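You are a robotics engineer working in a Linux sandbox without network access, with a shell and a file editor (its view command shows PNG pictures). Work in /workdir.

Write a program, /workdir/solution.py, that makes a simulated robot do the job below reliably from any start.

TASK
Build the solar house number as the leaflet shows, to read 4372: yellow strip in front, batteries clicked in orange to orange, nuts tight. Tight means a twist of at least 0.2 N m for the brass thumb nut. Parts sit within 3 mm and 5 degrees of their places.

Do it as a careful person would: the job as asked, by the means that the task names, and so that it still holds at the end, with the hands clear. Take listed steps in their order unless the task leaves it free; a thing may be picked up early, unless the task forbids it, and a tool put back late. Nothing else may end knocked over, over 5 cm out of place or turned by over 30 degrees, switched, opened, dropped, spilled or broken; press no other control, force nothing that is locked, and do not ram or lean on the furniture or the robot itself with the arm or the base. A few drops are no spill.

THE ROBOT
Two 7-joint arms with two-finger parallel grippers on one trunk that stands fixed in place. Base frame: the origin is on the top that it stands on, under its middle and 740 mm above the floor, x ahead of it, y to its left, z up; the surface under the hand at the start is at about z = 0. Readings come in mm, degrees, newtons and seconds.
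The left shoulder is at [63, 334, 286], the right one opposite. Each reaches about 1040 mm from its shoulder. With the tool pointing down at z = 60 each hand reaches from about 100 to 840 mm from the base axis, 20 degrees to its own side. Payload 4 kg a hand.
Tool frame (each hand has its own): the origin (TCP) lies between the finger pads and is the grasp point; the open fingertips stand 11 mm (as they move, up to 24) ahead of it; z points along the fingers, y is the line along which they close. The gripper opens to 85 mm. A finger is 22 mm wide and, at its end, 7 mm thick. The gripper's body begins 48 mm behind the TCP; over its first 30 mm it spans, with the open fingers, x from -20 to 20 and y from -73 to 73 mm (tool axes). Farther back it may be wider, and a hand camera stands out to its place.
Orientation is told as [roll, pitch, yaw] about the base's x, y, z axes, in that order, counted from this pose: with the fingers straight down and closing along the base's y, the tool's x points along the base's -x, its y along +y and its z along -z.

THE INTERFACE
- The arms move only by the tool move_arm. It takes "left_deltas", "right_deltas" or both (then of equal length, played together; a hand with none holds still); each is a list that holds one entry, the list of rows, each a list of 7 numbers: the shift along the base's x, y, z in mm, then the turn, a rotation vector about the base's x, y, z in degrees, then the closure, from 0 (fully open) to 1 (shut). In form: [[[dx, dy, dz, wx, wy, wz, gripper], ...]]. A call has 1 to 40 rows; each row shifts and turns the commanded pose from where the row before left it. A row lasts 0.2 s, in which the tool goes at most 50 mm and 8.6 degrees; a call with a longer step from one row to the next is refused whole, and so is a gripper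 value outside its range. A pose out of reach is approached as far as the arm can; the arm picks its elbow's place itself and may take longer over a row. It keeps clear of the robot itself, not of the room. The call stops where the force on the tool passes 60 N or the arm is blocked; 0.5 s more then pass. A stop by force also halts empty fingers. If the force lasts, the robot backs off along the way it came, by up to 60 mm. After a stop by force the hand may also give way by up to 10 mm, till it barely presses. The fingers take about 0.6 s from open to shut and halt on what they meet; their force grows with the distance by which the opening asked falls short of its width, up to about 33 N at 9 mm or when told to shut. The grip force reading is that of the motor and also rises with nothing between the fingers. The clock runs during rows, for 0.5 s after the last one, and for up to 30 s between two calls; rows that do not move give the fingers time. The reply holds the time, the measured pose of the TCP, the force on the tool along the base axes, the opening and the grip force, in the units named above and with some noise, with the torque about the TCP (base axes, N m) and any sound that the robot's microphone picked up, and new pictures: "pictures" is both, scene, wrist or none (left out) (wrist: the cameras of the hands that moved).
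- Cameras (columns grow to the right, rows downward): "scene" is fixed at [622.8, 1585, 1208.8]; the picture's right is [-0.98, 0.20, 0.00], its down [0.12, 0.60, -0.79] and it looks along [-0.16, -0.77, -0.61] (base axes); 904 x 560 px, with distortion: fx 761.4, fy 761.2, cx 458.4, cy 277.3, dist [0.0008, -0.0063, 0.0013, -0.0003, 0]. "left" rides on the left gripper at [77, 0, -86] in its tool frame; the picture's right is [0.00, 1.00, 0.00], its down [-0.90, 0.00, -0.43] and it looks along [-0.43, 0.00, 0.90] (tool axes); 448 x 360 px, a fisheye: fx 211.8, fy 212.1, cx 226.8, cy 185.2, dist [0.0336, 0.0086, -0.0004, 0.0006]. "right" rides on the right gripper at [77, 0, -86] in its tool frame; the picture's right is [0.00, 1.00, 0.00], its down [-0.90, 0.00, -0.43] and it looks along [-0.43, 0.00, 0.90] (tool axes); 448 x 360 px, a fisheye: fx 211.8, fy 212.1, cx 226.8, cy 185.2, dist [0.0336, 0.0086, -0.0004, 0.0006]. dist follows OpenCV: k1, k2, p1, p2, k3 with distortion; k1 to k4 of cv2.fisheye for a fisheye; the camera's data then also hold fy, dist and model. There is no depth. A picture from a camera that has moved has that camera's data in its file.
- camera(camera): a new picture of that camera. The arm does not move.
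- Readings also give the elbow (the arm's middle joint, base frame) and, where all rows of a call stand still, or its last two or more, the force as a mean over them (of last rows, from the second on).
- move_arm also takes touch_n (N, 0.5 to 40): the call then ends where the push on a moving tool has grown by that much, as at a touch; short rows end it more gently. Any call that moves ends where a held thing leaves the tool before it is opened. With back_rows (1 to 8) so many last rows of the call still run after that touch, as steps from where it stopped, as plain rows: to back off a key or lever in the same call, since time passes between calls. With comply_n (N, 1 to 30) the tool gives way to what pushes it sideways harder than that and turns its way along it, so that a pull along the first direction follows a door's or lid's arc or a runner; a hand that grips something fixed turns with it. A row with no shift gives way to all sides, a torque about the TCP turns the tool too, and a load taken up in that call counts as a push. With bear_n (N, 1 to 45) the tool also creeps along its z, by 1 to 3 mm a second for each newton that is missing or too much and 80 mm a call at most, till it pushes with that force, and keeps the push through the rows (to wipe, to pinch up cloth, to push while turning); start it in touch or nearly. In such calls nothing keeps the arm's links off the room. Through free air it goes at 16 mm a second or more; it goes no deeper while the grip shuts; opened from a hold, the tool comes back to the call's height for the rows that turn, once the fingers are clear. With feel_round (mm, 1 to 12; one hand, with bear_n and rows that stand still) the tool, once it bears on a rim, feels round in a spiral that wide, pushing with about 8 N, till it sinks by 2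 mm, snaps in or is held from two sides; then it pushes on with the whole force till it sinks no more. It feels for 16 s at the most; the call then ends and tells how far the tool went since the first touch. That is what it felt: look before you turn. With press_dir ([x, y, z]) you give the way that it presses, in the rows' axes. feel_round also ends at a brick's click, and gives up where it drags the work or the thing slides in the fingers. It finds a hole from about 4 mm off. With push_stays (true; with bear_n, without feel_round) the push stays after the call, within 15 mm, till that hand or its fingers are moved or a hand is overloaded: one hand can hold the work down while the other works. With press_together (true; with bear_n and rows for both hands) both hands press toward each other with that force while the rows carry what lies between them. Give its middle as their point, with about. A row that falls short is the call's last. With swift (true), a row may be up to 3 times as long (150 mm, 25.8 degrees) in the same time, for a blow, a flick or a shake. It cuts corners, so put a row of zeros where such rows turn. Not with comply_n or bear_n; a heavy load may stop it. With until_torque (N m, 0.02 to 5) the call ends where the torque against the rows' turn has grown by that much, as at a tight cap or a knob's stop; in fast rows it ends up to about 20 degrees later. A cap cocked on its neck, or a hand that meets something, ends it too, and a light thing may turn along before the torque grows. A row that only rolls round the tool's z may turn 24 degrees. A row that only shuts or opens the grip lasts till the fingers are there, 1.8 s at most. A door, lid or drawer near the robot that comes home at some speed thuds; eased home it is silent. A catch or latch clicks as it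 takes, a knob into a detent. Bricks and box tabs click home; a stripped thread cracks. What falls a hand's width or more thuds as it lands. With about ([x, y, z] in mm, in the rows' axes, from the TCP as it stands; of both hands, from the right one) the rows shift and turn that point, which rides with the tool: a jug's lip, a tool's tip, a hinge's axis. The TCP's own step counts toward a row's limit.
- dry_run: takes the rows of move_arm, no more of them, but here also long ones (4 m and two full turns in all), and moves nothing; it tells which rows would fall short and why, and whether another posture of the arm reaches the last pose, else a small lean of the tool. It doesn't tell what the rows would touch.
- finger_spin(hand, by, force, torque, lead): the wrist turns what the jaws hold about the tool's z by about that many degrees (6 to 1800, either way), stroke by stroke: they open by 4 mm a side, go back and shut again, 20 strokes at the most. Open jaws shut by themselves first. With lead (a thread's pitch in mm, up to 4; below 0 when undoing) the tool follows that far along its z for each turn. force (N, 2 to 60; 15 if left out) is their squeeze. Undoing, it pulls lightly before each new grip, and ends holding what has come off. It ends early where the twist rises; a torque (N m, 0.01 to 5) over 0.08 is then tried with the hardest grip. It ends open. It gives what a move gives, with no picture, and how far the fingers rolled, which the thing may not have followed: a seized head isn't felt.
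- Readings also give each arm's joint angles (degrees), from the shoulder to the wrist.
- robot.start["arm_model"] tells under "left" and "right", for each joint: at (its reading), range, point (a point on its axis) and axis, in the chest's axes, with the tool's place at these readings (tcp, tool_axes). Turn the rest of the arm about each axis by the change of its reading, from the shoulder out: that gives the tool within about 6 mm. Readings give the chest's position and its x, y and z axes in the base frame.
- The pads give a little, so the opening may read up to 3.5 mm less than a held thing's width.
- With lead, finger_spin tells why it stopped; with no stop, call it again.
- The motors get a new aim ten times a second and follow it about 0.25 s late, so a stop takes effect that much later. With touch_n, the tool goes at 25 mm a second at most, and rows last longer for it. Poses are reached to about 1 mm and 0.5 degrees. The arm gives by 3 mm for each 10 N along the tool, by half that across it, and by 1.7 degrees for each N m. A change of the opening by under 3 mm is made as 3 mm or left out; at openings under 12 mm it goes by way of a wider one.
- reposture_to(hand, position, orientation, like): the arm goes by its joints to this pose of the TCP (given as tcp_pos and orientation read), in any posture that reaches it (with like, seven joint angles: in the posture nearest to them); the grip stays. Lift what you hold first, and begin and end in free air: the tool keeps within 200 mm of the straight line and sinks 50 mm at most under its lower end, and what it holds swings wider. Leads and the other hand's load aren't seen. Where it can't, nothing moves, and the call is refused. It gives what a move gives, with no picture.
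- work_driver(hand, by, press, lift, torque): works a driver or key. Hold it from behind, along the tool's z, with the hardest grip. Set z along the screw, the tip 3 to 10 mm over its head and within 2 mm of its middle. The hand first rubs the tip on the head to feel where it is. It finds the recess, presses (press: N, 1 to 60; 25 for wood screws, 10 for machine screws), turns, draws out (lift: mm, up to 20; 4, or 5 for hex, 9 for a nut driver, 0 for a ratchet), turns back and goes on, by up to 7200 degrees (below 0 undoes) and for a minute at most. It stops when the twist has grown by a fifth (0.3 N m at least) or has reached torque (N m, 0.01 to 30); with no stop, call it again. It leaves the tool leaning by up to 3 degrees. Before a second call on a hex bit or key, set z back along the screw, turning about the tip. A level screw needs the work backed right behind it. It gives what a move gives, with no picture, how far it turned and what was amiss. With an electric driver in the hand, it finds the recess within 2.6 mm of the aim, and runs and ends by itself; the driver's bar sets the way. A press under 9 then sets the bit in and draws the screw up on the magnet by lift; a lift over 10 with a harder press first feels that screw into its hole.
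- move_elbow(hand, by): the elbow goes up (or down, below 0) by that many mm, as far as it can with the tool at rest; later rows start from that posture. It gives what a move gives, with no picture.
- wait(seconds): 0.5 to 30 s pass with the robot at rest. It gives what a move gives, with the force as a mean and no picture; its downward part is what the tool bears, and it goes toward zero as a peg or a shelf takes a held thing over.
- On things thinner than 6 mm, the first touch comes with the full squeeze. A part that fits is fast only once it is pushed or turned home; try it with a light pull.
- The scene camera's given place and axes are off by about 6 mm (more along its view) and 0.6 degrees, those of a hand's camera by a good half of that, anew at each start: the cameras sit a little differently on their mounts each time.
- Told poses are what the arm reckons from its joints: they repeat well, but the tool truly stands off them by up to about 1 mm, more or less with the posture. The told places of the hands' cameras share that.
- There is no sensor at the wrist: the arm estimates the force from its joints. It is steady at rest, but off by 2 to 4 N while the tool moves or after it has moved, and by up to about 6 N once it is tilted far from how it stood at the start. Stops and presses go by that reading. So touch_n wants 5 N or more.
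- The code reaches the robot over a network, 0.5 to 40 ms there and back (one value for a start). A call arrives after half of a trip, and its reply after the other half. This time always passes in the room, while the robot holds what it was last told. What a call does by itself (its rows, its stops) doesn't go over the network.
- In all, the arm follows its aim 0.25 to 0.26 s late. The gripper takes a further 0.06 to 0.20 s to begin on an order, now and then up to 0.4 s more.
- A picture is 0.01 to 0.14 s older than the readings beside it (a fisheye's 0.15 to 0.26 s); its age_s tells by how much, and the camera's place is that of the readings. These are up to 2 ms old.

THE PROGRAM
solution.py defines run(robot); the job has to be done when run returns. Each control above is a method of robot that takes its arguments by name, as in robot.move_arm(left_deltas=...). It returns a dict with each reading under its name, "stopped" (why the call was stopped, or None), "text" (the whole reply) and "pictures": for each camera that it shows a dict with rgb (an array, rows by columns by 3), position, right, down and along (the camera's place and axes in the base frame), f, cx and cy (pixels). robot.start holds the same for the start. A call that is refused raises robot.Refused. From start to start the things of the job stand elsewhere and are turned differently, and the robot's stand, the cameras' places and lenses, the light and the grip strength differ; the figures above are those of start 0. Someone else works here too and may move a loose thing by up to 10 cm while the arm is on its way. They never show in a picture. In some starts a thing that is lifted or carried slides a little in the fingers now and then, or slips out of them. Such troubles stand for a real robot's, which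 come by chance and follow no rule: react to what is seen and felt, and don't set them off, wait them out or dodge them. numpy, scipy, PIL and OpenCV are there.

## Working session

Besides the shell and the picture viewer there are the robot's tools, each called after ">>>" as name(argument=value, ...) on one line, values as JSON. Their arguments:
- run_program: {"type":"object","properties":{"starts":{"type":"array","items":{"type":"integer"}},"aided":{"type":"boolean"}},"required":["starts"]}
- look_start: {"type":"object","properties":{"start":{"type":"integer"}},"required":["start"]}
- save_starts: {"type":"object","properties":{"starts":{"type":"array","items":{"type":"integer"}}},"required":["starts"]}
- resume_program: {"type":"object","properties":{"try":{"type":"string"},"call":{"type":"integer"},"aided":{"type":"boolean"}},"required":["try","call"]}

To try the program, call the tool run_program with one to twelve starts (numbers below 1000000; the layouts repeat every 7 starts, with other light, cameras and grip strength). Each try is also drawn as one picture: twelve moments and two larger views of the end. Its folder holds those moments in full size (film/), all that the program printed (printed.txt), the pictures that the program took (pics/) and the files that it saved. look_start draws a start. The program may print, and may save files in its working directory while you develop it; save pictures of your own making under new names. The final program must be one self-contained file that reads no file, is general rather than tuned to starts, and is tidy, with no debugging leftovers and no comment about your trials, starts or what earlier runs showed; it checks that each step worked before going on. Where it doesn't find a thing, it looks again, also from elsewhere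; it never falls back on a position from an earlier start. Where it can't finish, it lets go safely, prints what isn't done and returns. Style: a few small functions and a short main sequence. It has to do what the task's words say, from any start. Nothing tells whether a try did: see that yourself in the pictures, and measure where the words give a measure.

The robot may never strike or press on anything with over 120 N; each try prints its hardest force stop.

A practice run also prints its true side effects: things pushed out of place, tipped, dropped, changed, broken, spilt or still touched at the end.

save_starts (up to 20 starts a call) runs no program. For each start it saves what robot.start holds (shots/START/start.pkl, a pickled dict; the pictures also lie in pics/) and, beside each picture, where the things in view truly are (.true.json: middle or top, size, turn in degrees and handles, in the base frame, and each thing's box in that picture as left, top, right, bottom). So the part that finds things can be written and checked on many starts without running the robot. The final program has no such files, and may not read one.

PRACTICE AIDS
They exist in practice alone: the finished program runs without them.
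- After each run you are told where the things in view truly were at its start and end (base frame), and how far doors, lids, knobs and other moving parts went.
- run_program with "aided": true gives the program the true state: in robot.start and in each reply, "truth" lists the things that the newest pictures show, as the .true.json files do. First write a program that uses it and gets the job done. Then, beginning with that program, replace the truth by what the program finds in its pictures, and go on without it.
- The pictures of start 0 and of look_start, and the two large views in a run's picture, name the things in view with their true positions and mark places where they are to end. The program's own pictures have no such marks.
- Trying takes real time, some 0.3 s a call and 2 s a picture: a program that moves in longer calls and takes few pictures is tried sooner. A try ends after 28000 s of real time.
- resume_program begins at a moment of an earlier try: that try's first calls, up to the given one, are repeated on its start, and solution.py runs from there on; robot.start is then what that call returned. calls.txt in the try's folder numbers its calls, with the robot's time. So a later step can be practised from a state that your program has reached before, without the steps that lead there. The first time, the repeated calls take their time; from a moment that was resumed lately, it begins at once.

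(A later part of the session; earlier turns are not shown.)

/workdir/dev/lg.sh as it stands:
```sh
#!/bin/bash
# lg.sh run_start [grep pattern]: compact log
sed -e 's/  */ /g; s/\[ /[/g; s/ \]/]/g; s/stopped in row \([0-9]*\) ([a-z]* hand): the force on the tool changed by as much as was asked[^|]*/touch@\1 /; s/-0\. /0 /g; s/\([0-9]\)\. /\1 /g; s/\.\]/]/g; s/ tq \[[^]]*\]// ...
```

```bash
cd /workdir; cat > dev/lg2.sh <<'E'
#!/bin/bash
/workdir/dev/lg.sh $1 "X3|SETBACK|=====|pick|spot [a-z]* \[[0-9]|SLID|touch [0-9]|$4" 400 | sed -E "s/\(\[([-0-9]+)\.0, ([-0-9]+)\.0, ([-0-9]+)\.0\], (-?[0-9]+), ([0-9]+), '?([0-9]|None)'?, ''\),? ?//g; s/ aside before.*//; s/\.0([],) ])/\1/g; s/, None, 'new'//g; s/ cpu [0-9.]*//; s/spot ([a-z]*) \[([0-9]*)[^]]*\]/spot \1 v\2/" | awk "/===== $2/{p=1} p" | head -${3:-40} | cut -c1-200
E
chmod +x dev/lg2.sh; echo == 98; dev/lg2.sh 023_start98 rail 90; echo == 100; dev/lg2.sh 023_start100 "nut 1" 30
```

```text
== 98
[240 t505] ===== rail
[240 t505] X3 mode slip
[240 t505] pick rail right lean 0 [72 56 0 37 0 87 -29]
[241 t506] route left [28 14 0 113 0 53 -75] -> [-110 9 0 74 0 97 0] c 30 vias 0
[244 t514] route right [-10 -15 1 96 0 99 -0] -> [72 56 0 37 0 87 -29] c 30 vias 1
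[247 t520] fit v59 rail 0.97 d[0.1 0.6 0 0 0 0.1] err [-1.1 0.6 -0] yaw 0.5 tilt 0
[249 t523] fit v60 rail 0.98 d[-0.4 0 0 0 0 0] err [-0.8 0.3 -0] yaw 0.5 tilt 0
[252 t527] X3 DROP rail
[253 t530] SETBACK the rail slipped out of the fingers
[255 t531] route right [72 57 -2 36 1 88 -29] -> [-10 -15 0 97 0 99 0] c 30 vias 1
[257 t536] route left [-106 9 5 74 -1 97 2] -> [-80 -6 0 140 -31 70 -71] c 30 vias 0
[260 t542] route left [-79 -6 1 140 -31 70 -72] -> [78 7 0 129 30 69 85] c 30 vias 1
[265 t554] route left [77 7 0 129 30 69 85] -> [25 25 0 98 10 90 28] c 30 vias 0
[267 t559] route left [25 26 0 98 10 90 28] -> [-36 29 0 102 -7 84 84] c 30 vias 0
[270 t564] spot rail v61 [([260, 304, 10], -133, 0)]
[270 t564] truth [('il', [260, 304, 11], -133, 0)]
[270 t564] pick rail right lean 0 [72 56 0 37 0 87 -26]
[271 t581] route left [-36 29 0 102 -7 84 84] -> [-110 9 0 74 0 97 0] c 30 vias 0
[273 t587] route right [-10 -15 1 97 0 99 0] -> [72 56 0 37 0 87 -26] c 30 vias 1
[276 t593] fit v65 rail 0.98 d[0 1 0 0 0 0.1] err [-0.6 0.9 -0.8] yaw -0.3 tilt 0
[278 t595] fit v66 rail 0.98 d[-0.4 -0.2 0 0 0 0] err [-0.2 0.8 -0.8] yaw -0.3 tilt 0
[281 t600] route right [72 57 -1 36 1 88 -26] -> [66 52 0 46 0 82 -19] c 30 vias 0
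[283 t602] fit v67 rail 0.96 d[-0.1 0 -0.5 0.2 0 -0.1] err [-0.7 0.6 0.5] yaw 0.4 tilt 0
[283 t602] fit v67 frame 0.78 d[1.7 1.4 0 0 0 0.2] err [-1.9 -0.4 -0.5] yaw -0.2 tilt 0
[286 t606] fit v68 rail 0.95 d[0.1 0 -0.1 0 -0.1 0] err [-0.7 1.2 0.1] yaw -0.1 tilt 0
[289 t608] X3 offset [-1.87 1.21 0]
[291 t611] reply right [392.7 191.6 128] f [-0.9, -1.2, 0.4] w 50.4 | touch@5 | 
[291 t611] touch 10 height 0.28
[293 t613] ===== battery 1
[293 t613] X3 mode slip
[293 t613] pick battery right lean 0 [73 15 0 111 0 54 53]
[294 t614] route right [57 48 -1 54 1 78 -10] -> [73 15 0 111 0 54 53] c 30 vias 0
[297 t619] fit v69 battery 0.89 d[-0.4 1 0 0 0 -0.4] err [-0.1 0.8 0] yaw -0.8 tilt 0
[299 t621] fit v70 battery 0.69 d[0.1 0.1 0 0 0 0.7] err [-0.1 0.9 0] yaw -0.1 tilt 0
[302 t625] X3 DROP battery
[303 t628] SETBACK the battery slipped out of the fingers
[304 t628] route right [70 14 -3 111 1 55 52] -> [96 39 0 76 23 92 69] c 30 vias 0
[306 t632] route right [94 39 -2 76 24 93 68] -> [72 -9 -31 140 45 35 87] c 30 vias 1
[309 t637] route right [73 -9 -30 140 45 35 86] -> [11 20 0 126 -32 61 90] c 30 vias 1
[312 t644] route right [10 20 -1 126 -32 61 89] -> [57 46 0 63 -6 105 33] c 30 vias 1
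[315 t649] spot battery v71 [([261, 79, 6], -43, 0)]
[315 t649] truth [('igh', [259, 78, 7], -43, 30), ('igh', [132, -10, 13], 126, 0), ('igh', [97, -34, 13], -54, 0)]
[315 t649] route right [57 46 0 63 -6 105 33] -> [95 40 0 77 23 90 -22] c 30 vias 1
[318 t665] route right [96 40 1 77 22 90 -21] -> [80 0 0 134 50 24 102] c 30 vias 0
[322 t675] route right [76 0 -4 134 51 23 102] -> [17 31 0 106 -33 67 81] c 30 vias 1
[326 t682] route right [18 30 0 106 -33 67 81] -> [-10 -15 0 97 0 99 0] c 30 vias 1
[328 t688] route left [-106 9 5 74 -1 97 1] -> [-5 21 0 117 -24 72 64] c 30 vias 0
[331 t694] spot battery v75 [([260, 79, 7], -43, 0)]
[331 t694] truth [('igh', [259, 78, 7], -43, 30), ('igh', [132, -10, 13], 126, 0), ('igh', [97, -34, 13], -54, 0)]
[331 t694] pick battery left lean 10 [75 19 0 105 -4 65 -18]
[332 t709] route left [-6 21 -1 117 -24 72 64] -> [75 19 0 105 -4 65 -18] c 30 vias 1
[336 t717] fit v79 battery 0.87 d[-0.4 -0.8 0 0 0 -0.2] err [0.7 0.3 0] yaw -0.5 tilt 0
[338 t719] fit v80 battery 0.66 d[-0.2 0 0 0 0 -0] err [0.8 0.4 0] yaw -0.5 tilt 0
[341 t724] route left [74 19 -2 105 -3 65 -19] -> [7 22 0 101 -9 63 -50] c 30 vias 0
[344 t730] fit v81 battery 0.82 d[-0.1 0 -0.1 0 -0.2 0] err [1 0 0.8] yaw -0.3 tilt 0
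[344 t730] fit v81 frame 0.79 d[-1.7 -0.7 0 0 0 -0.3] err [-0.3 -1.2 -0.5] yaw -0.5 tilt 0 ; rail 0.96 d[0.1 -0.6 0 0 0 0.2] err [0.7 1.7 -0] yaw -0.4 tilt 0
[347 t732] fit v82 battery 0.57 d[0 0 0 0 0 -0] err [0.4 0 -0.1] yaw -0.3 tilt 0
[347 t732] fit v82 frame 0.85 d[0.3 -0.1 0 0 0 0.1] err [-0.4 -0.9 -0.5] yaw -0.5 tilt 0 ; rail 0.96 d[0 -0.1 -0.1 0 0 0] err [0.5 1.9 -0.1] yaw -0.3 tilt 0
[351 t740] reply left [439.7 240.5 149.6] f [1.1, -0.8, 0.8] w 13.5 | touch@9 | 
[352 t742] reply left [440.2 241 149.6] f [1.2, -1.4, 1.4] w 13.5 | touch@4 | 
[352 t742] touch 9 height 3.95
[357 t748] reply left [435 234.5 155.5] f [2.1, 0.6, 3.7] w 0 | touch@13 | heard: snap
[357 t748] touch 38 height -0.94
[360 t750] ===== battery 2
[360 t750] X3 mode slip
[360 t750] pick battery left lean 32 [75 37 0 84 -11 90 -17]
[361 t758] route left [8 22 1 103 -10 62 -50] -> [75 37 0 84 -11 90 -17] c 30 vias 0
[364 t763] fit v84 battery 0.89 d[-0.2 -0.7 0 0 0 -0.7] err [0.7 0.2 0] yaw -0 tilt 1
[366 t765] fit v85 battery 0.67 d[-0.5 0 0 0 0 0.3] err [0.3 -0.3 0] yaw 0.3 tilt 1
[369 t769] X3 DROP battery
[370 t772] SETBACK the battery slipped out of the fingers
[372 t774] route left [75 37 1 84 -11 89 -16] -> [59 -3 -66 136 44 50 36] c 30 vias 1
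[375 t779] route left [59 -3 -66 136 44 50 35] -> [96 43 -25 72 25 103 -32] c 30 vias 2
[379 t788] route left [96 43 -26 72 25 103 -33] -> [66 42 0 68 -13 102 -9] c 30 vias 1
[382 t796] route left [65 42 -2 68 -13 102 -9] -> [40 5 0 127 -43 58 -58] c 30 vias 0
[384 t800] spot battery v86 [([90, -36, 15], -75, 0)]
[384 t800] truth [('igh', [259, 78, 7], -43, 30), ('igh', [439, 240, 124], -132, 8), ('igh', [90, -35, 15], -75, 45)]
[384 t800] pick battery left lean 20 [70 16 0 114 20 61 51]
[385 t823] route left [42 6 2 127 -43 58 -58] -> [70 16 0 114 20 61 51] c 30 vias 0
[388 t831] fit v90 battery 0.90 d[0.2 -0.2 0 0 0 0.2] err [0.8 1 -0.3] yaw 0.3 tilt 30
[390 t833] fit v91 battery 0.95 d[-0.3 -0.1 0 0 0 0.4] err [0.7 0.7 -0.3] yaw 0.6 tilt 30
[393 t839] route left [70 16 1 114 20 61 51] -> [-83 10 -54 128 -17 43 -92] c 30 vias 1
[397 t850] fit v92 battery 0.86 d[-0.2 -0.4 0 0 0 0] err [0.6 0.6 -0] yaw -0.3 tilt 30
[401 t856] reply left [349.5 400 25.8] f [1, -1.4, 2] w 49.9 | touch@11 | 
[401 t856] touch 8 height -0.10
[403 t858] pick battery left lean 0 [-12 8 0 121 0 52 -31]
[404 t860] route left [-77 8 -47 128 -20 43 -89] -> [-12 8 0 121 0 52 -31] c 30 vias 0
[407 t865] fit v93 battery 0.93 d[0.3 1.1 0 0 0 -0.4] err [0.5 -0.4 -0.1] yaw -0.9 tilt 30
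[409 t867] fit v94 battery 0.76 d[-0.2 -0.3 0 0 0 0.3] err [0.8 -0.3 -0.1] yaw -0.6 tilt 30
[412 t872] route left [-11 8 1 121 0 52 -31] -> [23 15 0 111 0 54 -70] c 30 vias 0
== 100
[756 t1800] ===== nut 1
[756 t1800] X3 mode side
[756 t1800] pick nut left lean 45 [63 33 0 102 -67 43 -66]
[757 t1804] route left [51 13 -6 114 2 53 14] -> [63 33 0 102 -67 43 -66] c 30 vias 1
[760 t1810] fit v166 nut 0.78 d[-1.7 -0.4 0 0 0 0] err [-0.1 -0.2 0] yaw -9.8 tilt 0
[762 t1812] fit v167 nut 0.69 d[-0.4 -0.7 0 0 0 0] err [0.8 -0.2 0] yaw -9.8 tilt 0
[765 t1818] route left [61 33 -3 102 -65 41 -68] -> [59 31 0 107 111 -42 -63] c 30 vias 1
[770 t1832] fit v168 nut 0.50 d[-0.1 0.1 0 0 0.2 -0] err [-0.3 0 -1.1] yaw 58.7 tilt 90
[770 t1832] SLID [-2.3 0 3 0 -0.5 0] err [-0.4 0.6 -4.6] yaw -75 tilt 90
[771 t1835] nutmove [] [163 -222.2 57.8] q7 -29 f [-0.1 0.1 -1.3] [-0.03, 0.38, 0.05]
[772 t1836] nutmove [] [163.1 -222.1 57.8] q7 -30 f [0.2 -0.7 -1.5] [-0.03, 0.37, -0.03]
[773 t1837] nutmove [] [162.3 -222.9 58.8] q7 -30 f [0.4 -1.3 -1.3] [0.07, 0.39, -0.15]
[774 t1840] reply left [162.6 -223.5 25.3] f [0.5, 0.3, -0.5] w 25.2 | touch@14 | 
[774 t1840] nutmove ['touch_n'] [162.6 -223.5 25.3] q7 -24 f [0.5 0.3 -0.5] [-0.02, 0.22, 0.06]
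[774 t1840] touch 8 height -7.62
[776 t1842] X3 laid side [153.31 -238.02 7.58]
[776 t1842] route left [56 31 -4 107 111 -40 -64] -> [97 30 -15 93 44 69 11] c 30 vias 1
[780 t1851] route left [97 30 -16 93 44 69 10] -> [-110 9 0 74 0 97 0] c 30 vias 0
[784 t1864] route right [-105 9 7 74 -1 97 2] -> [-34 4 0 131 -21 75 -55] c 30 vias 0
[787 t1869] route right [-39 4 -5 131 -21 75 -56] -> [22 18 0 111 -2 86 22] c 30 vias 0
[790 t1875] route right [22 18 -1 112 -2 86 22] -> [84 14 0 117 14 82 35] c 30 vias 0
[793 t1880] spot nut v169 [([158, -236, 13], -23, 87)]
[793 t1880] truth [('hum', [156, -240, 13], 149, 90), ('hum', [6, -393, 8], -109, 0)]
[794 t1911] route right [82 14 -2 117 14 82 34] -> [-110 9 0 74 0 97 0] c 30 vias 0
```

```bash
cd /workdir; ls; ls dev src; wc -l src/*; cat dev/build.sh
```

```text
dev
pics
runs
shots
solution.py
src
start0
v
dev:
base.py
build.sh
cases.py
crop.py
e1.py
e2.py
e3.py
e4.py
e5.py
e6.py
ed.py
fake.py
fit1.pkl
fit1.py
fit2.py
hb.py
hooks.py
kin0.py
lg.sh
lg2.sh
lib.py
model4.py
mont.py
mount4.pkl
moved.py
off.py
ortho.py
p1.py
p2.py
p3.py
p4.py
p5.py
p6.py
p7.py
proj.py
refit.py
s1.py
show.py
stats.pkl
t1.py
t2.py
t_arm.py
t_cal.py
t_fall.py
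t_fall2.py
t_find.py
t_flip.py
t_plan.py
t_rand.py
t_s1.py
t_track.py
t_why.py
vis0.py
x1.py
x2.py
x3.py

src:
a_geometry.py
b_parts.py
c_arm.py
d_vision.py
e_robot.py
f_look.py
g_job.py
  144 src/a_geometry.py
  115 src/b_parts.py
  125 src/c_arm.py
  294 src/d_vision.py
  213 src/e_robot.py
  219 src/f_look.py
  383 src/g_job.py
 1493 total
#!/bin/bash
# build.sh [extra files...]: sources + extras -> solution.py
cd /workdir; cat src/*.py "$@" > solution.py; python3 -c "import ast;ast.parse(open('solution.py').read())"; wc -l solution.py
```

```bash
cd /workdir; cat src/a_geometry.py src/b_parts.py
```

```text
import contextlib
import functools
import itertools

import cv2
import numpy as np
from scipy.sparse.csgraph import dijkstra
from scipy.spatial.transform import Rotation

HANDS = ("left", "right")
X, Y, Z = np.eye(3)


# ---------------------------------------------------------------- poses and solids

def pose(position=(0, 0, 0), rotation=np.eye(3)):
    matrix = np.eye(4)
    matrix[:3, :3], matrix[:3, 3] = rotation, position
    return matrix


def shift(x=0.0, y=0.0, z=0.0):
    return pose((x, y, z))


def turn(x=0.0, y=0.0, z=0.0):
    """The pose that turns by this rotation vector, in degrees."""
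    return pose(rotation=Rotation.from_rotvec([x, y, z], degrees=True).as_matrix())


def nudge(step):
    """The pose for six numbers: a shift in mm and a rotation vector in degrees."""
    return shift(*step[:3]) @ turn(*step[3:])


def inverse(matrix):
    return pose(-matrix[:3, :3].T @ matrix[:3, 3], matrix[:3, :3].T)


def place(matrix, points):
    return np.asarray(points, float) @ matrix[:3, :3].T + matrix[:3, 3]


def step_between(start, end):
    """Shift and rotation vector, in the outer frame, that lead from one pose to another."""
    spin = Rotation.from_matrix(end[:3, :3] @ start[:3, :3].T).as_rotvec(degrees=True)
    return np.r_[end[:3, 3] - start[:3, 3], spin]


def advance(start, step):
    """The pose reached from the start by a shift and a turn about the outer frame's axes."""
    return pose(start[:3, 3] + step[:3], turn(*step[3:])[:3, :3] @ start[:3, :3])


def gap(start, end):
    """Distance and angle between two poses."""
    step = step_between(start, end)
    return np.linalg.norm(step[:3]), np.linalg.norm(step[3:])


def unit(vectors):
    return vectors / (np.linalg.norm(vectors, axis=-1, keepdims=True) + 1e-12)


def heading(matrix):
    return np.degrees(np.arctan2(matrix[1, 0], matrix[0, 0]))


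def slant(matrix):
    return np.degrees(np.arccos(np.clip(matrix[2, 2], -1, 1)))


def prism(bottom, top, colour):
    """A convex solid between two rings of corners; colour None stands for one whose edges are not used."""
    return np.array(bottom, float), np.array(top, float), colour


def box(xs, ys, zs, colour):
    ring = [(xs[0], ys[0]), (xs[1], ys[0]), (xs[1], ys[1]), (xs[0], ys[1])]
    return prism(*[[(x, y, z) for x, y in ring] for z in zs], colour)


def rod(start, end, radius, colour, end_radius=None, sides=20):
    axis = unit(np.subtract(end, start, dtype=float))
    across = unit(np.cross(axis, Y if abs(axis[1]) < 0.9 else X))
    angles = np.arange(sides)[:, None] * 2 * np.pi / sides
    ring = (np.cos(angles) * across + np.sin(angles) * np.cross(axis, across)) * (1 + 3.3 / sides ** 2)
    return prism(start + radius * ring, end + (end_radius or radius) * ring, colour)


class Shape:
    """A union of convex solids, with their faces and edges laid out for ray casting."""

    def __init__(self, solids):
        corners, normals, offsets, edges, owners = [], [], [], [], []
        for index, (bottom, top, _) in enumerate(solids):
            count, corner, face = len(bottom), len(corners), len(normals)
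            middle = (bottom.mean(0) + top.mean(0)) / 2
            for a, b, c in [(bottom[i], bottom[i - 1], top[i]) for i in range(count)] + [bottom[:3], top[:3]]:
                normal = unit(np.cross(b - a, c - a))
                normals.append(normal * np.sign(normal @ (a - middle)))
                offsets.append(normals[-1] @ a)
                owners.append(index)
            for i in range(count):
                a, b, side = corner + i, corner + (i - 1) % count, face + i
                edges += [(a, b, side, face + count), (a + count, b + count, side, face + count + 1),
                          (a, a + count, side, face + (i + 1) % count)]
            corners += [*bottom, *top]
        self.corners, self.normals, self.offsets = np.array(corners), np.array(normals), np.array(offsets)
        self.edges, self.owners = np.array(edges), np.array(owners)
        self.first_faces = np.searchsorted(owners, np.arange(len(solids)))
        self.colours = np.array([solids[owner][2] or (np.nan,) * 3 for owner in owners], float)
        self.pieces = [((bottom.mean(0) + top.mean(0)) / 2, colour) for bottom, top, colour in solids]
        self.bounds = np.array([self.corners.min(0), self.corners.max(0)])

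    def cast(self, origins, rays):
        """Depth (inf for a miss) and face of each ray's first hit."""
        origins, rays = np.broadcast_arrays(origins, rays + 1e-9)
        depth, face = np.full(len(rays), np.inf), np.zeros(len(rays), int)
        slabs = (self.bounds[:, None] - origins) / rays
        near = slabs.min(0).max(1) < slabs.max(0).min(1)
        if near.any():
            slope = rays[near] @ self.normals.T + 1e-12
            reach = (self.offsets - origins[near] @ self.normals.T) / slope
            inward = np.where(slope < 0, reach, -np.inf)
            enter = np.maximum.reduceat(inward, self.first_faces, axis=1)
            leave = np.minimum.reduceat(np.where(slope > 0, reach, np.inf), self.first_faces, axis=1)
            enter[(enter > leave) | (enter < 0)] = np.inf
            depth[near] = enter.min(1)
            face[near] = np.where(self.owners == enter.argmin(1)[:, None], inward, -np.inf).argmax(1)
        return depth, face

    def front_edges(self, origin):
        """The edges of the coloured faces that are turned to the origin."""
        facing = (self.normals @ origin > self.offsets) & ~np.isnan(self.colours[:, 0])
        return self.edges[facing[self.edges[:, 2:]].any(1)]

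    def distance(self, points):
        """A lower bound of each point's distance from the shape."""
        distance = np.linalg.norm(points - np.clip(points, *self.bounds), axis=-1)
        near = distance < 100
        beyond_faces = np.maximum.reduceat(points[near] @ self.normals.T - self.offsets, self.first_faces, axis=1)
        distance[near] = np.maximum(beyond_faces.min(1), distance[near])
        return distance


# ---------------------------------------------------------------- the kit
# Each part has x to the right, -y to the front and z up, as the leaflet shows it.

WOOD, BLACK, GREY, WHITE = (200, 168, 118), (48, 47, 50), (100, 102, 108), (215, 213, 208)
STEEL, YELLOW, BRASS, SHADOW = (170, 168, 165), (215, 190, 100), (170, 135, 40), (45, 37, 22)
ORANGE, GREEN, BLUE, TIN = (205, 105, 35), (45, 125, 65), (32, 38, 72), (105, 88, 65)
SLOTS, BAYS, STUDS = (-102, -34, 34, 102), (-66, 0, 66), (-150, 150)
DIGITS = {  # the stroke of each digit on its tile, as (x, z)
    "2": [(-13, 58), (-8, 67), (1, 68), (9, 62), (9, 52), (-11, 24), (18, 24)],
    "3": [(-11, 64), (-3, 69), (6, 66), (9, 57), (3, 47), (-3, 46), (7, 41), (10, 31), (4, 22), (-5, 21), (-12, 25)],
    "4": [(8, 18), (8, 70), (-14, 39), (17, 39)],
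    "5": [(12, 67), (-7, 67), (-7, 47), (3, 49), (10, 42), (10, 30), (3, 22), (-6, 21), (-13, 25)],
    "7": [(-16, 66), (12, 66), (-8, 20)]}


def frame_solids():
    solids = [box((-164, 164), (-39.4, 39.4), (0, 13), BLACK), box((-50.3, 50.3), (-34.1, -21.8), (13, 14.3), YELLOW)]
    solids += [box((max(x - 9.5, -139), min(x + 9.5, 139)), (-10, 10), (13, 78), BLACK) for x in range(-136, 137, 68)]
    for x in STUDS:
        solids += [rod((x, 0, 13), (x, 0, 106), 7.8, BLACK), rod((x, 0, 106), (x, 0, 127.5), 3, STEEL),
                   rod((x, 0, 127.5), (x, 0, 129), 3, STEEL, end_radius=2)]
    return solids


def rail_solids():
    solids = [box((-165, 165), (-24, 24), (0, 11), GREY), box((-129, 129), (-26.3, -23.9), (2, 9), YELLOW)]
    for x in BAYS:
        solids += [box((x + 25.8, x + 28.7), (-7.8, 7.8), (10, 22), ORANGE),
                   box((x - 28.7, x - 25.8), (-7.8, 7.8), (10, 22), STEEL),
                   box((x + 16.1, x + 24.1), (-17.4, -15.4), (10, 11.2), WHITE),
                   box((x + 19.1, x + 21.1), (-20.4, -12.4), (10, 11.2), WHITE)]
    return solids + [rod((x, 0, 1), (x, 0, 11.1), 3.9, SHADOW) for x in STUDS]


def hood_solids():
    return [box((-165, 165), (-23.9, 23.9), (0, 5.6), BLACK), box((-105.7, 105.7), (-23.9, 23.9), (5, 23.4), BLACK),
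            box((-100.5, 100.5), (-20.3, 20.3), (20, 23.7), BLUE)]


def battery_solids():
    return [rod((-24.6, 0, 0), (9.2, 0, 0), 6.9, GREEN), rod((9.2, 0, 0), (23.4, 0, 0), 6.9, ORANGE),
            rod((-24.8, 0, 0), (-24, 0, 0), 4.9, TIN), rod((23, 0, 0), (25, 0, 0), 2.6, TIN)]


def nut_solids():
    return [rod((0, 0, 0), (0, 0, 6), 8, BRASS), rod((0, 0, 6), (0, 0, 16), 13.1, BRASS),
            rod((0, 0, -0.1), (0, 0, 16.1), 3.4, SHADOW)]


def stand_solids():
    """The mast and the columns of the arms."""
    return [rod((0, 0, 0), (0, 0, 48), 52, None), box((-100, 80), (-30, 30), (48, 112), None),
            rod((10, 0, 100), (-210, 0, 900), 24, None, sides=12),
            *[rod((60, y, z), (60, y, 240), radius, None) for y in (330, -330) for z, radius in ((0, 50), (50, 64))]]


class Kind:
    """A sort of thing: its shape, how many there are, how it rests or lies after a fall, and where it can be pinched.

    A fall is a tilt about x, a tilt about y and the height of the lowest corner.
    A pinch is a point, the direction across the pads, the width there and how far the tips reach below the point.
    """

    def __init__(self, name, solids, count=1, rests=(shift(),), falls=((0, 0, 5),), pinches=()):
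        self.name, self.shape, self.count, self.rests, self.pinches = name, Shape(solids), count, rests, pinches
        self.middle, self.falls = self.shape.bounds.mean(0), []
        for about_x, about_y, height in falls:
            tilted = turn(x=about_x) @ turn(y=about_y) @ shift(*-self.middle)
            self.falls.append(shift(z=height - self.lowest(tilted)) @ tilted)

    def lowest(self, where):
        return place(where, self.shape.corners)[:, 2].min()


FRAME = Kind("frame", frame_solids())
RAIL = Kind("rail", rail_solids(), falls=[(0, 0, 5), (0, 6, 0), (0, -6, 0)],
            pinches=[((x, -1.1, 6), Y, 50.3, 4) for x in (0, -20, 20)])
HOOD = Kind("hood", hood_solids(), falls=[(0, 0, 5), (0, 6, 0)],
            pinches=[((x, 0, 12), Y, 48, 9) for x in (0, -20, 20)])
TILE = Kind("tile", [box((-29.8, 29.8), (-3.95, 3.95), (0, 89.4), WHITE)], 5, [shift(z=8)],
            falls=list(itertools.product(range(0, 91, 15), (0, 30, 60, 90), (4, 18))),
            pinches=[((0, 0, 76), Y, 9, 17), ((0, 0, 76), X, 59.6, 3), ((0, 0, 45), X, 59.6, 3)])
BATTERY = Kind("battery", battery_solids(), 3, [shift(z=13), shift(z=7)],
               pinches=[((0, 0, 0), Y, 13.7, 3.7), *[((0, y, 0), X, 49.5, 3.7) for y in (0, -6, 6)]])
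NUT = Kind("nut", nut_solids(), 2, falls=[(0, 0, 8), (50, 0, 0), (90, 0, 0), (180, 0, 0)],
           pinches=[((0, 0, 11), turn(z=yaw)[:3, 0], 25.6, 3.7) for yaw in range(0, 180, 30)])
LEAFLET = Kind("leaflet", [prism(*[[(x, -96, 0), (x, 96, 0), (x, 96, 265)] for x in (-210, 210)], WHITE)])
STAND = Kind("stand", stand_solids())
WALL = Kind("wall", [box((-2000, 2000), (0, 500), (0, 2000), None)])


class Part:
    """A thing whose pose is kept relative to what carries it: an arm, another part or, with None, the table."""

    def __init__(self, kind, local, carrier=None):
        self.kind, self.local, self.carrier = kind, local, carrier
        self.digit, self.grip, self.fallen = None, None, False

    @property
    def pose(self):
        return self.local if self.carrier is None else self.carrier.pose @ self.local

    @property
    def middle(self):
        return place(self.pose, self.kind.middle)

    @property
    def tilt(self):
        return slant(self.pose)

    def overlaps(self, other):
        core = self.kind.middle + 0.07 * (np.indices((11, 11, 11)).reshape(3, -1).T - 5) * np.ptp(self.kind.shape.bounds, axis=0)
        return other.kind.shape.distance(place(inverse(other.pose) @ self.pose, core)).min() <= 0
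```

```bash
cd /workdir; cat src/c_arm.py
```

```text
# ---------------------------------------------------------------- arms

TOOL_DOWN = np.diag([-1.0, 1.0, -1.0, 1.0])
UPPER_ARM, FOREARM, WRIST_TO_TCP = 420.8, 314.4, 309.5
PAD = 10  # half the width of a finger pad
LIMIT_MARGIN = np.array([6, 6, 6, 2.5, 6, 5, 8])
ELBOW, HAND, FINGERS = 6, 12, 20  # where these begin in the list of an arm's balls


def fingertip(width):
    """How far the fingertips stand ahead of the TCP at this opening."""
    return np.sqrt(57.15 ** 2 - (width / 2 - 4.9) ** 2) - 32.6


def hand_balls(width):
    """Balls (x, y, z, radius) in the tool frame that fill the gripper, its camera and the wrist."""
    tip = fingertip(width)
    balls = [(0, 0, -100, 44), (0, 0, -145, 44), (0, 0, -195, 45), (0, 0, -250, 56),
             (76, 0, -98, 24), (50, 0, -115, 20), (58, 28, -158, 24), (58, -28, -158, 24)]
    for side in (-1, 1):
        balls += [(x, side * (width / 2 + 4), tip - up, 4.5) for x in (-7, 7) for up in (4.5, 16, 28)]
        balls += [(0, side * (width / 2 + 13), tip - 50, 19), (0, side * (width / 4 + 32), -64, 20)]
    return np.array(balls, float)


def zyz_angles(rotations, flip):
    sign = -1 if flip else 1
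    r = rotations
    return np.stack([np.arctan2(sign * r[:, 1, 2], sign * r[:, 0, 2]), sign * np.arccos(np.clip(r[:, 2, 2], -1, 1)),
                     np.arctan2(sign * r[:, 2, 1], -sign * r[:, 2, 0])], 1)


def waypoints(targets):
    """Poses at short steps along straight moves through the targets."""
    for start, end in zip(targets, targets[1:]):
        step = step_between(start, end)
        count = int(max(np.linalg.norm(step[:3]) / 15, np.linalg.norm(step[3:]) / 6)) + 1
        yield from [advance(start, step * (index + 1) / count) for index in range(count)]


class Chain:
    """The kinematics of one arm; postures are rows of seven joint angles."""

    def __init__(self, model, chest):
        self.limits = np.transpose(model["range"]) + [LIMIT_MARGIN, -LIMIT_MARGIN]
        self.limits[0, 3], self.limits[1, 0] = 18, 105  # the elbow stays bent, the arm in front of the mast
        self.lay_out(np.add(model["point"], chest), unit(np.array(model["axis"])),
                     pose(np.add(model["tcp"], chest), np.transpose(model["tool_axes"])))
        self.lay_out(*[part[0] for part in self.frames(-np.array([model["at"]]))])
        self.signs = np.round(self.axes.sum(1))
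        self.shoulder = np.array([*self.points[0, :2], self.points[1, 2]])

    def lay_out(self, points, axes, tool):
        self.points, self.axes, self.tool, self.twists = points, axes, tool, np.zeros((7, 1, 4, 4))
        self.twists[:, 0, :3] = np.stack([np.cross(axes, column) for column in (X, Y, Z, -points)], 2)

    def frames(self, postures):
        """Joint points, joint axes and tool pose of each posture."""
        angles = np.radians(postures).T[..., None, None]
        turns = np.eye(4) + np.sin(angles) * self.twists + (1 - np.cos(angles)) * (self.twists @ self.twists)
        links = np.stack(list(itertools.accumulate(turns, np.matmul)), 1)
        points, axes = [(links[..., :3, :3] @ vectors[..., None])[..., 0] for vectors in (self.points, self.axes)]
        return points + links[..., :3, 3], axes, links[:, -1] @ self.tool

    def allows(self, postures):
        return ((postures > self.limits[0]) & (postures < self.limits[1])).all(-1)

    def spans(self, target):
        return 245 < np.linalg.norm(place(target, (0, 0, -WRIST_TO_TCP)) - self.shoulder) < UPPER_ARM + FOREARM - 8

    def converge(self, postures, target):
        """The postures near the given ones that reach the target, and which of them do."""
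        for _ in range(3):
            points, axes, tools = self.frames(postures)
            spin = np.cross(tools[:, :3, :3], target[:3, :3], axis=-2).sum(2) / 2
            error = np.c_[target[:3, 3] - tools[:, :3, 3], 300 * spin]
            columns = np.concatenate([np.cross(axes, tools[:, None, :3, 3] - points), 300 * axes], 2)
            weights = np.linalg.solve(columns.transpose(0, 2, 1) @ columns + 4 * np.eye(6), error[..., None])
            postures = postures + np.degrees(columns @ weights)[..., 0]
        return postures, (np.linalg.norm(error, axis=1) < 1) & self.allows(postures)

    def postures(self, target):
        """Postures that reach the target with the elbow at various places, and how far it is swung aside in each."""
        reach = place(target, (0, 0, -WRIST_TO_TCP)) - self.shoulder
        length, line = np.linalg.norm(reach), unit(reach)
        along = (UPPER_ARM ** 2 - FOREARM ** 2 + length ** 2) / (2 * length)
        up = unit(Z - line * line[2])
        swivel = np.radians([0, -8, 8, -18, 18, -30, 30, -45, 45, -60, 60])[:, None]
        outward = np.cos(swivel) * up + np.sin(swivel) * np.cross(line, up)
        elbow = line * along + np.sqrt(UPPER_ARM ** 2 - along ** 2) * outward
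        upper, lower, hinge = unit(elbow), unit(reach - elbow), unit(np.cross(elbow, reach))
        upper_frame = np.stack([np.cross(hinge, upper), hinge, upper], 2)
        wrist_frame = np.stack([np.cross(hinge, lower), hinge, lower], 1) @ target[:3, :3] @ self.tool[:3, :3].T
        bend = np.arccos((upper * lower).sum(1))
        seeds = np.degrees(np.concatenate([np.c_[zyz_angles(upper_frame, a), bend, zyz_angles(wrist_frame, b)]
                                           for a in (0, 1) for b in (0, 1)])) * self.signs
        postures, reached = self.converge(seeds, target)
        reached &= (np.abs(postures[:, 2]) < 110) & (np.abs(postures[:, 4]) < 120)
        return postures[reached], np.degrees(np.abs(np.tile(swivel[:, 0], 4)))[reached]

    def awkwardness(self, postures):
        """A cost for twisted links and for joints near their limits."""
        cramp = np.clip(20 - np.minimum(postures - self.limits[0], self.limits[1] - postures), 0, None)
        return 0.3 * np.abs(postures[..., [2, 4]]).sum(-1) + cramp @ [1, 1, 1, 0.5, 1, 1, 2]

    def follow(self, postures, targets):
        """The postures passed from each given one on straight tool moves through the targets, and which get through."""
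        passed, through = [postures], np.ones(len(postures), bool)
        for target in waypoints(targets):
            postures, reached = self.converge(postures, target)
            through &= reached & (np.abs(postures - passed[-1]).max(1) < 25)
            passed.append(postures)
        return np.stack(passed, 1), through

    def balls(self, postures, tool_balls):
        """Centres and radii of the balls that fill the arm from the shoulder to what it holds."""
        points, axes, tools = self.frames(postures)
        shoulder, elbow, wrist = np.broadcast_to(self.shoulder, points[:, 0].shape), points[:, 3], points[:, 5]
        links = [shoulder + share * (elbow - shoulder) for share in (0, .17, .33, .5, .67, .83, 1)]
        links += [elbow + share * (wrist - elbow) for share in (.2, .4, .6, .8, 1)]
        hand = tool_balls[:, :3] @ tools[:, :3, :3].transpose(0, 2, 1) + tools[:, None, :3, 3]
        radii = [62, 64, 66, 60, 58, 60, 66, 58, 50, 42, 48, 54]
        return np.concatenate([np.stack(links, 1), hand], 1), np.r_[radii, tool_balls[:, 3]]
```

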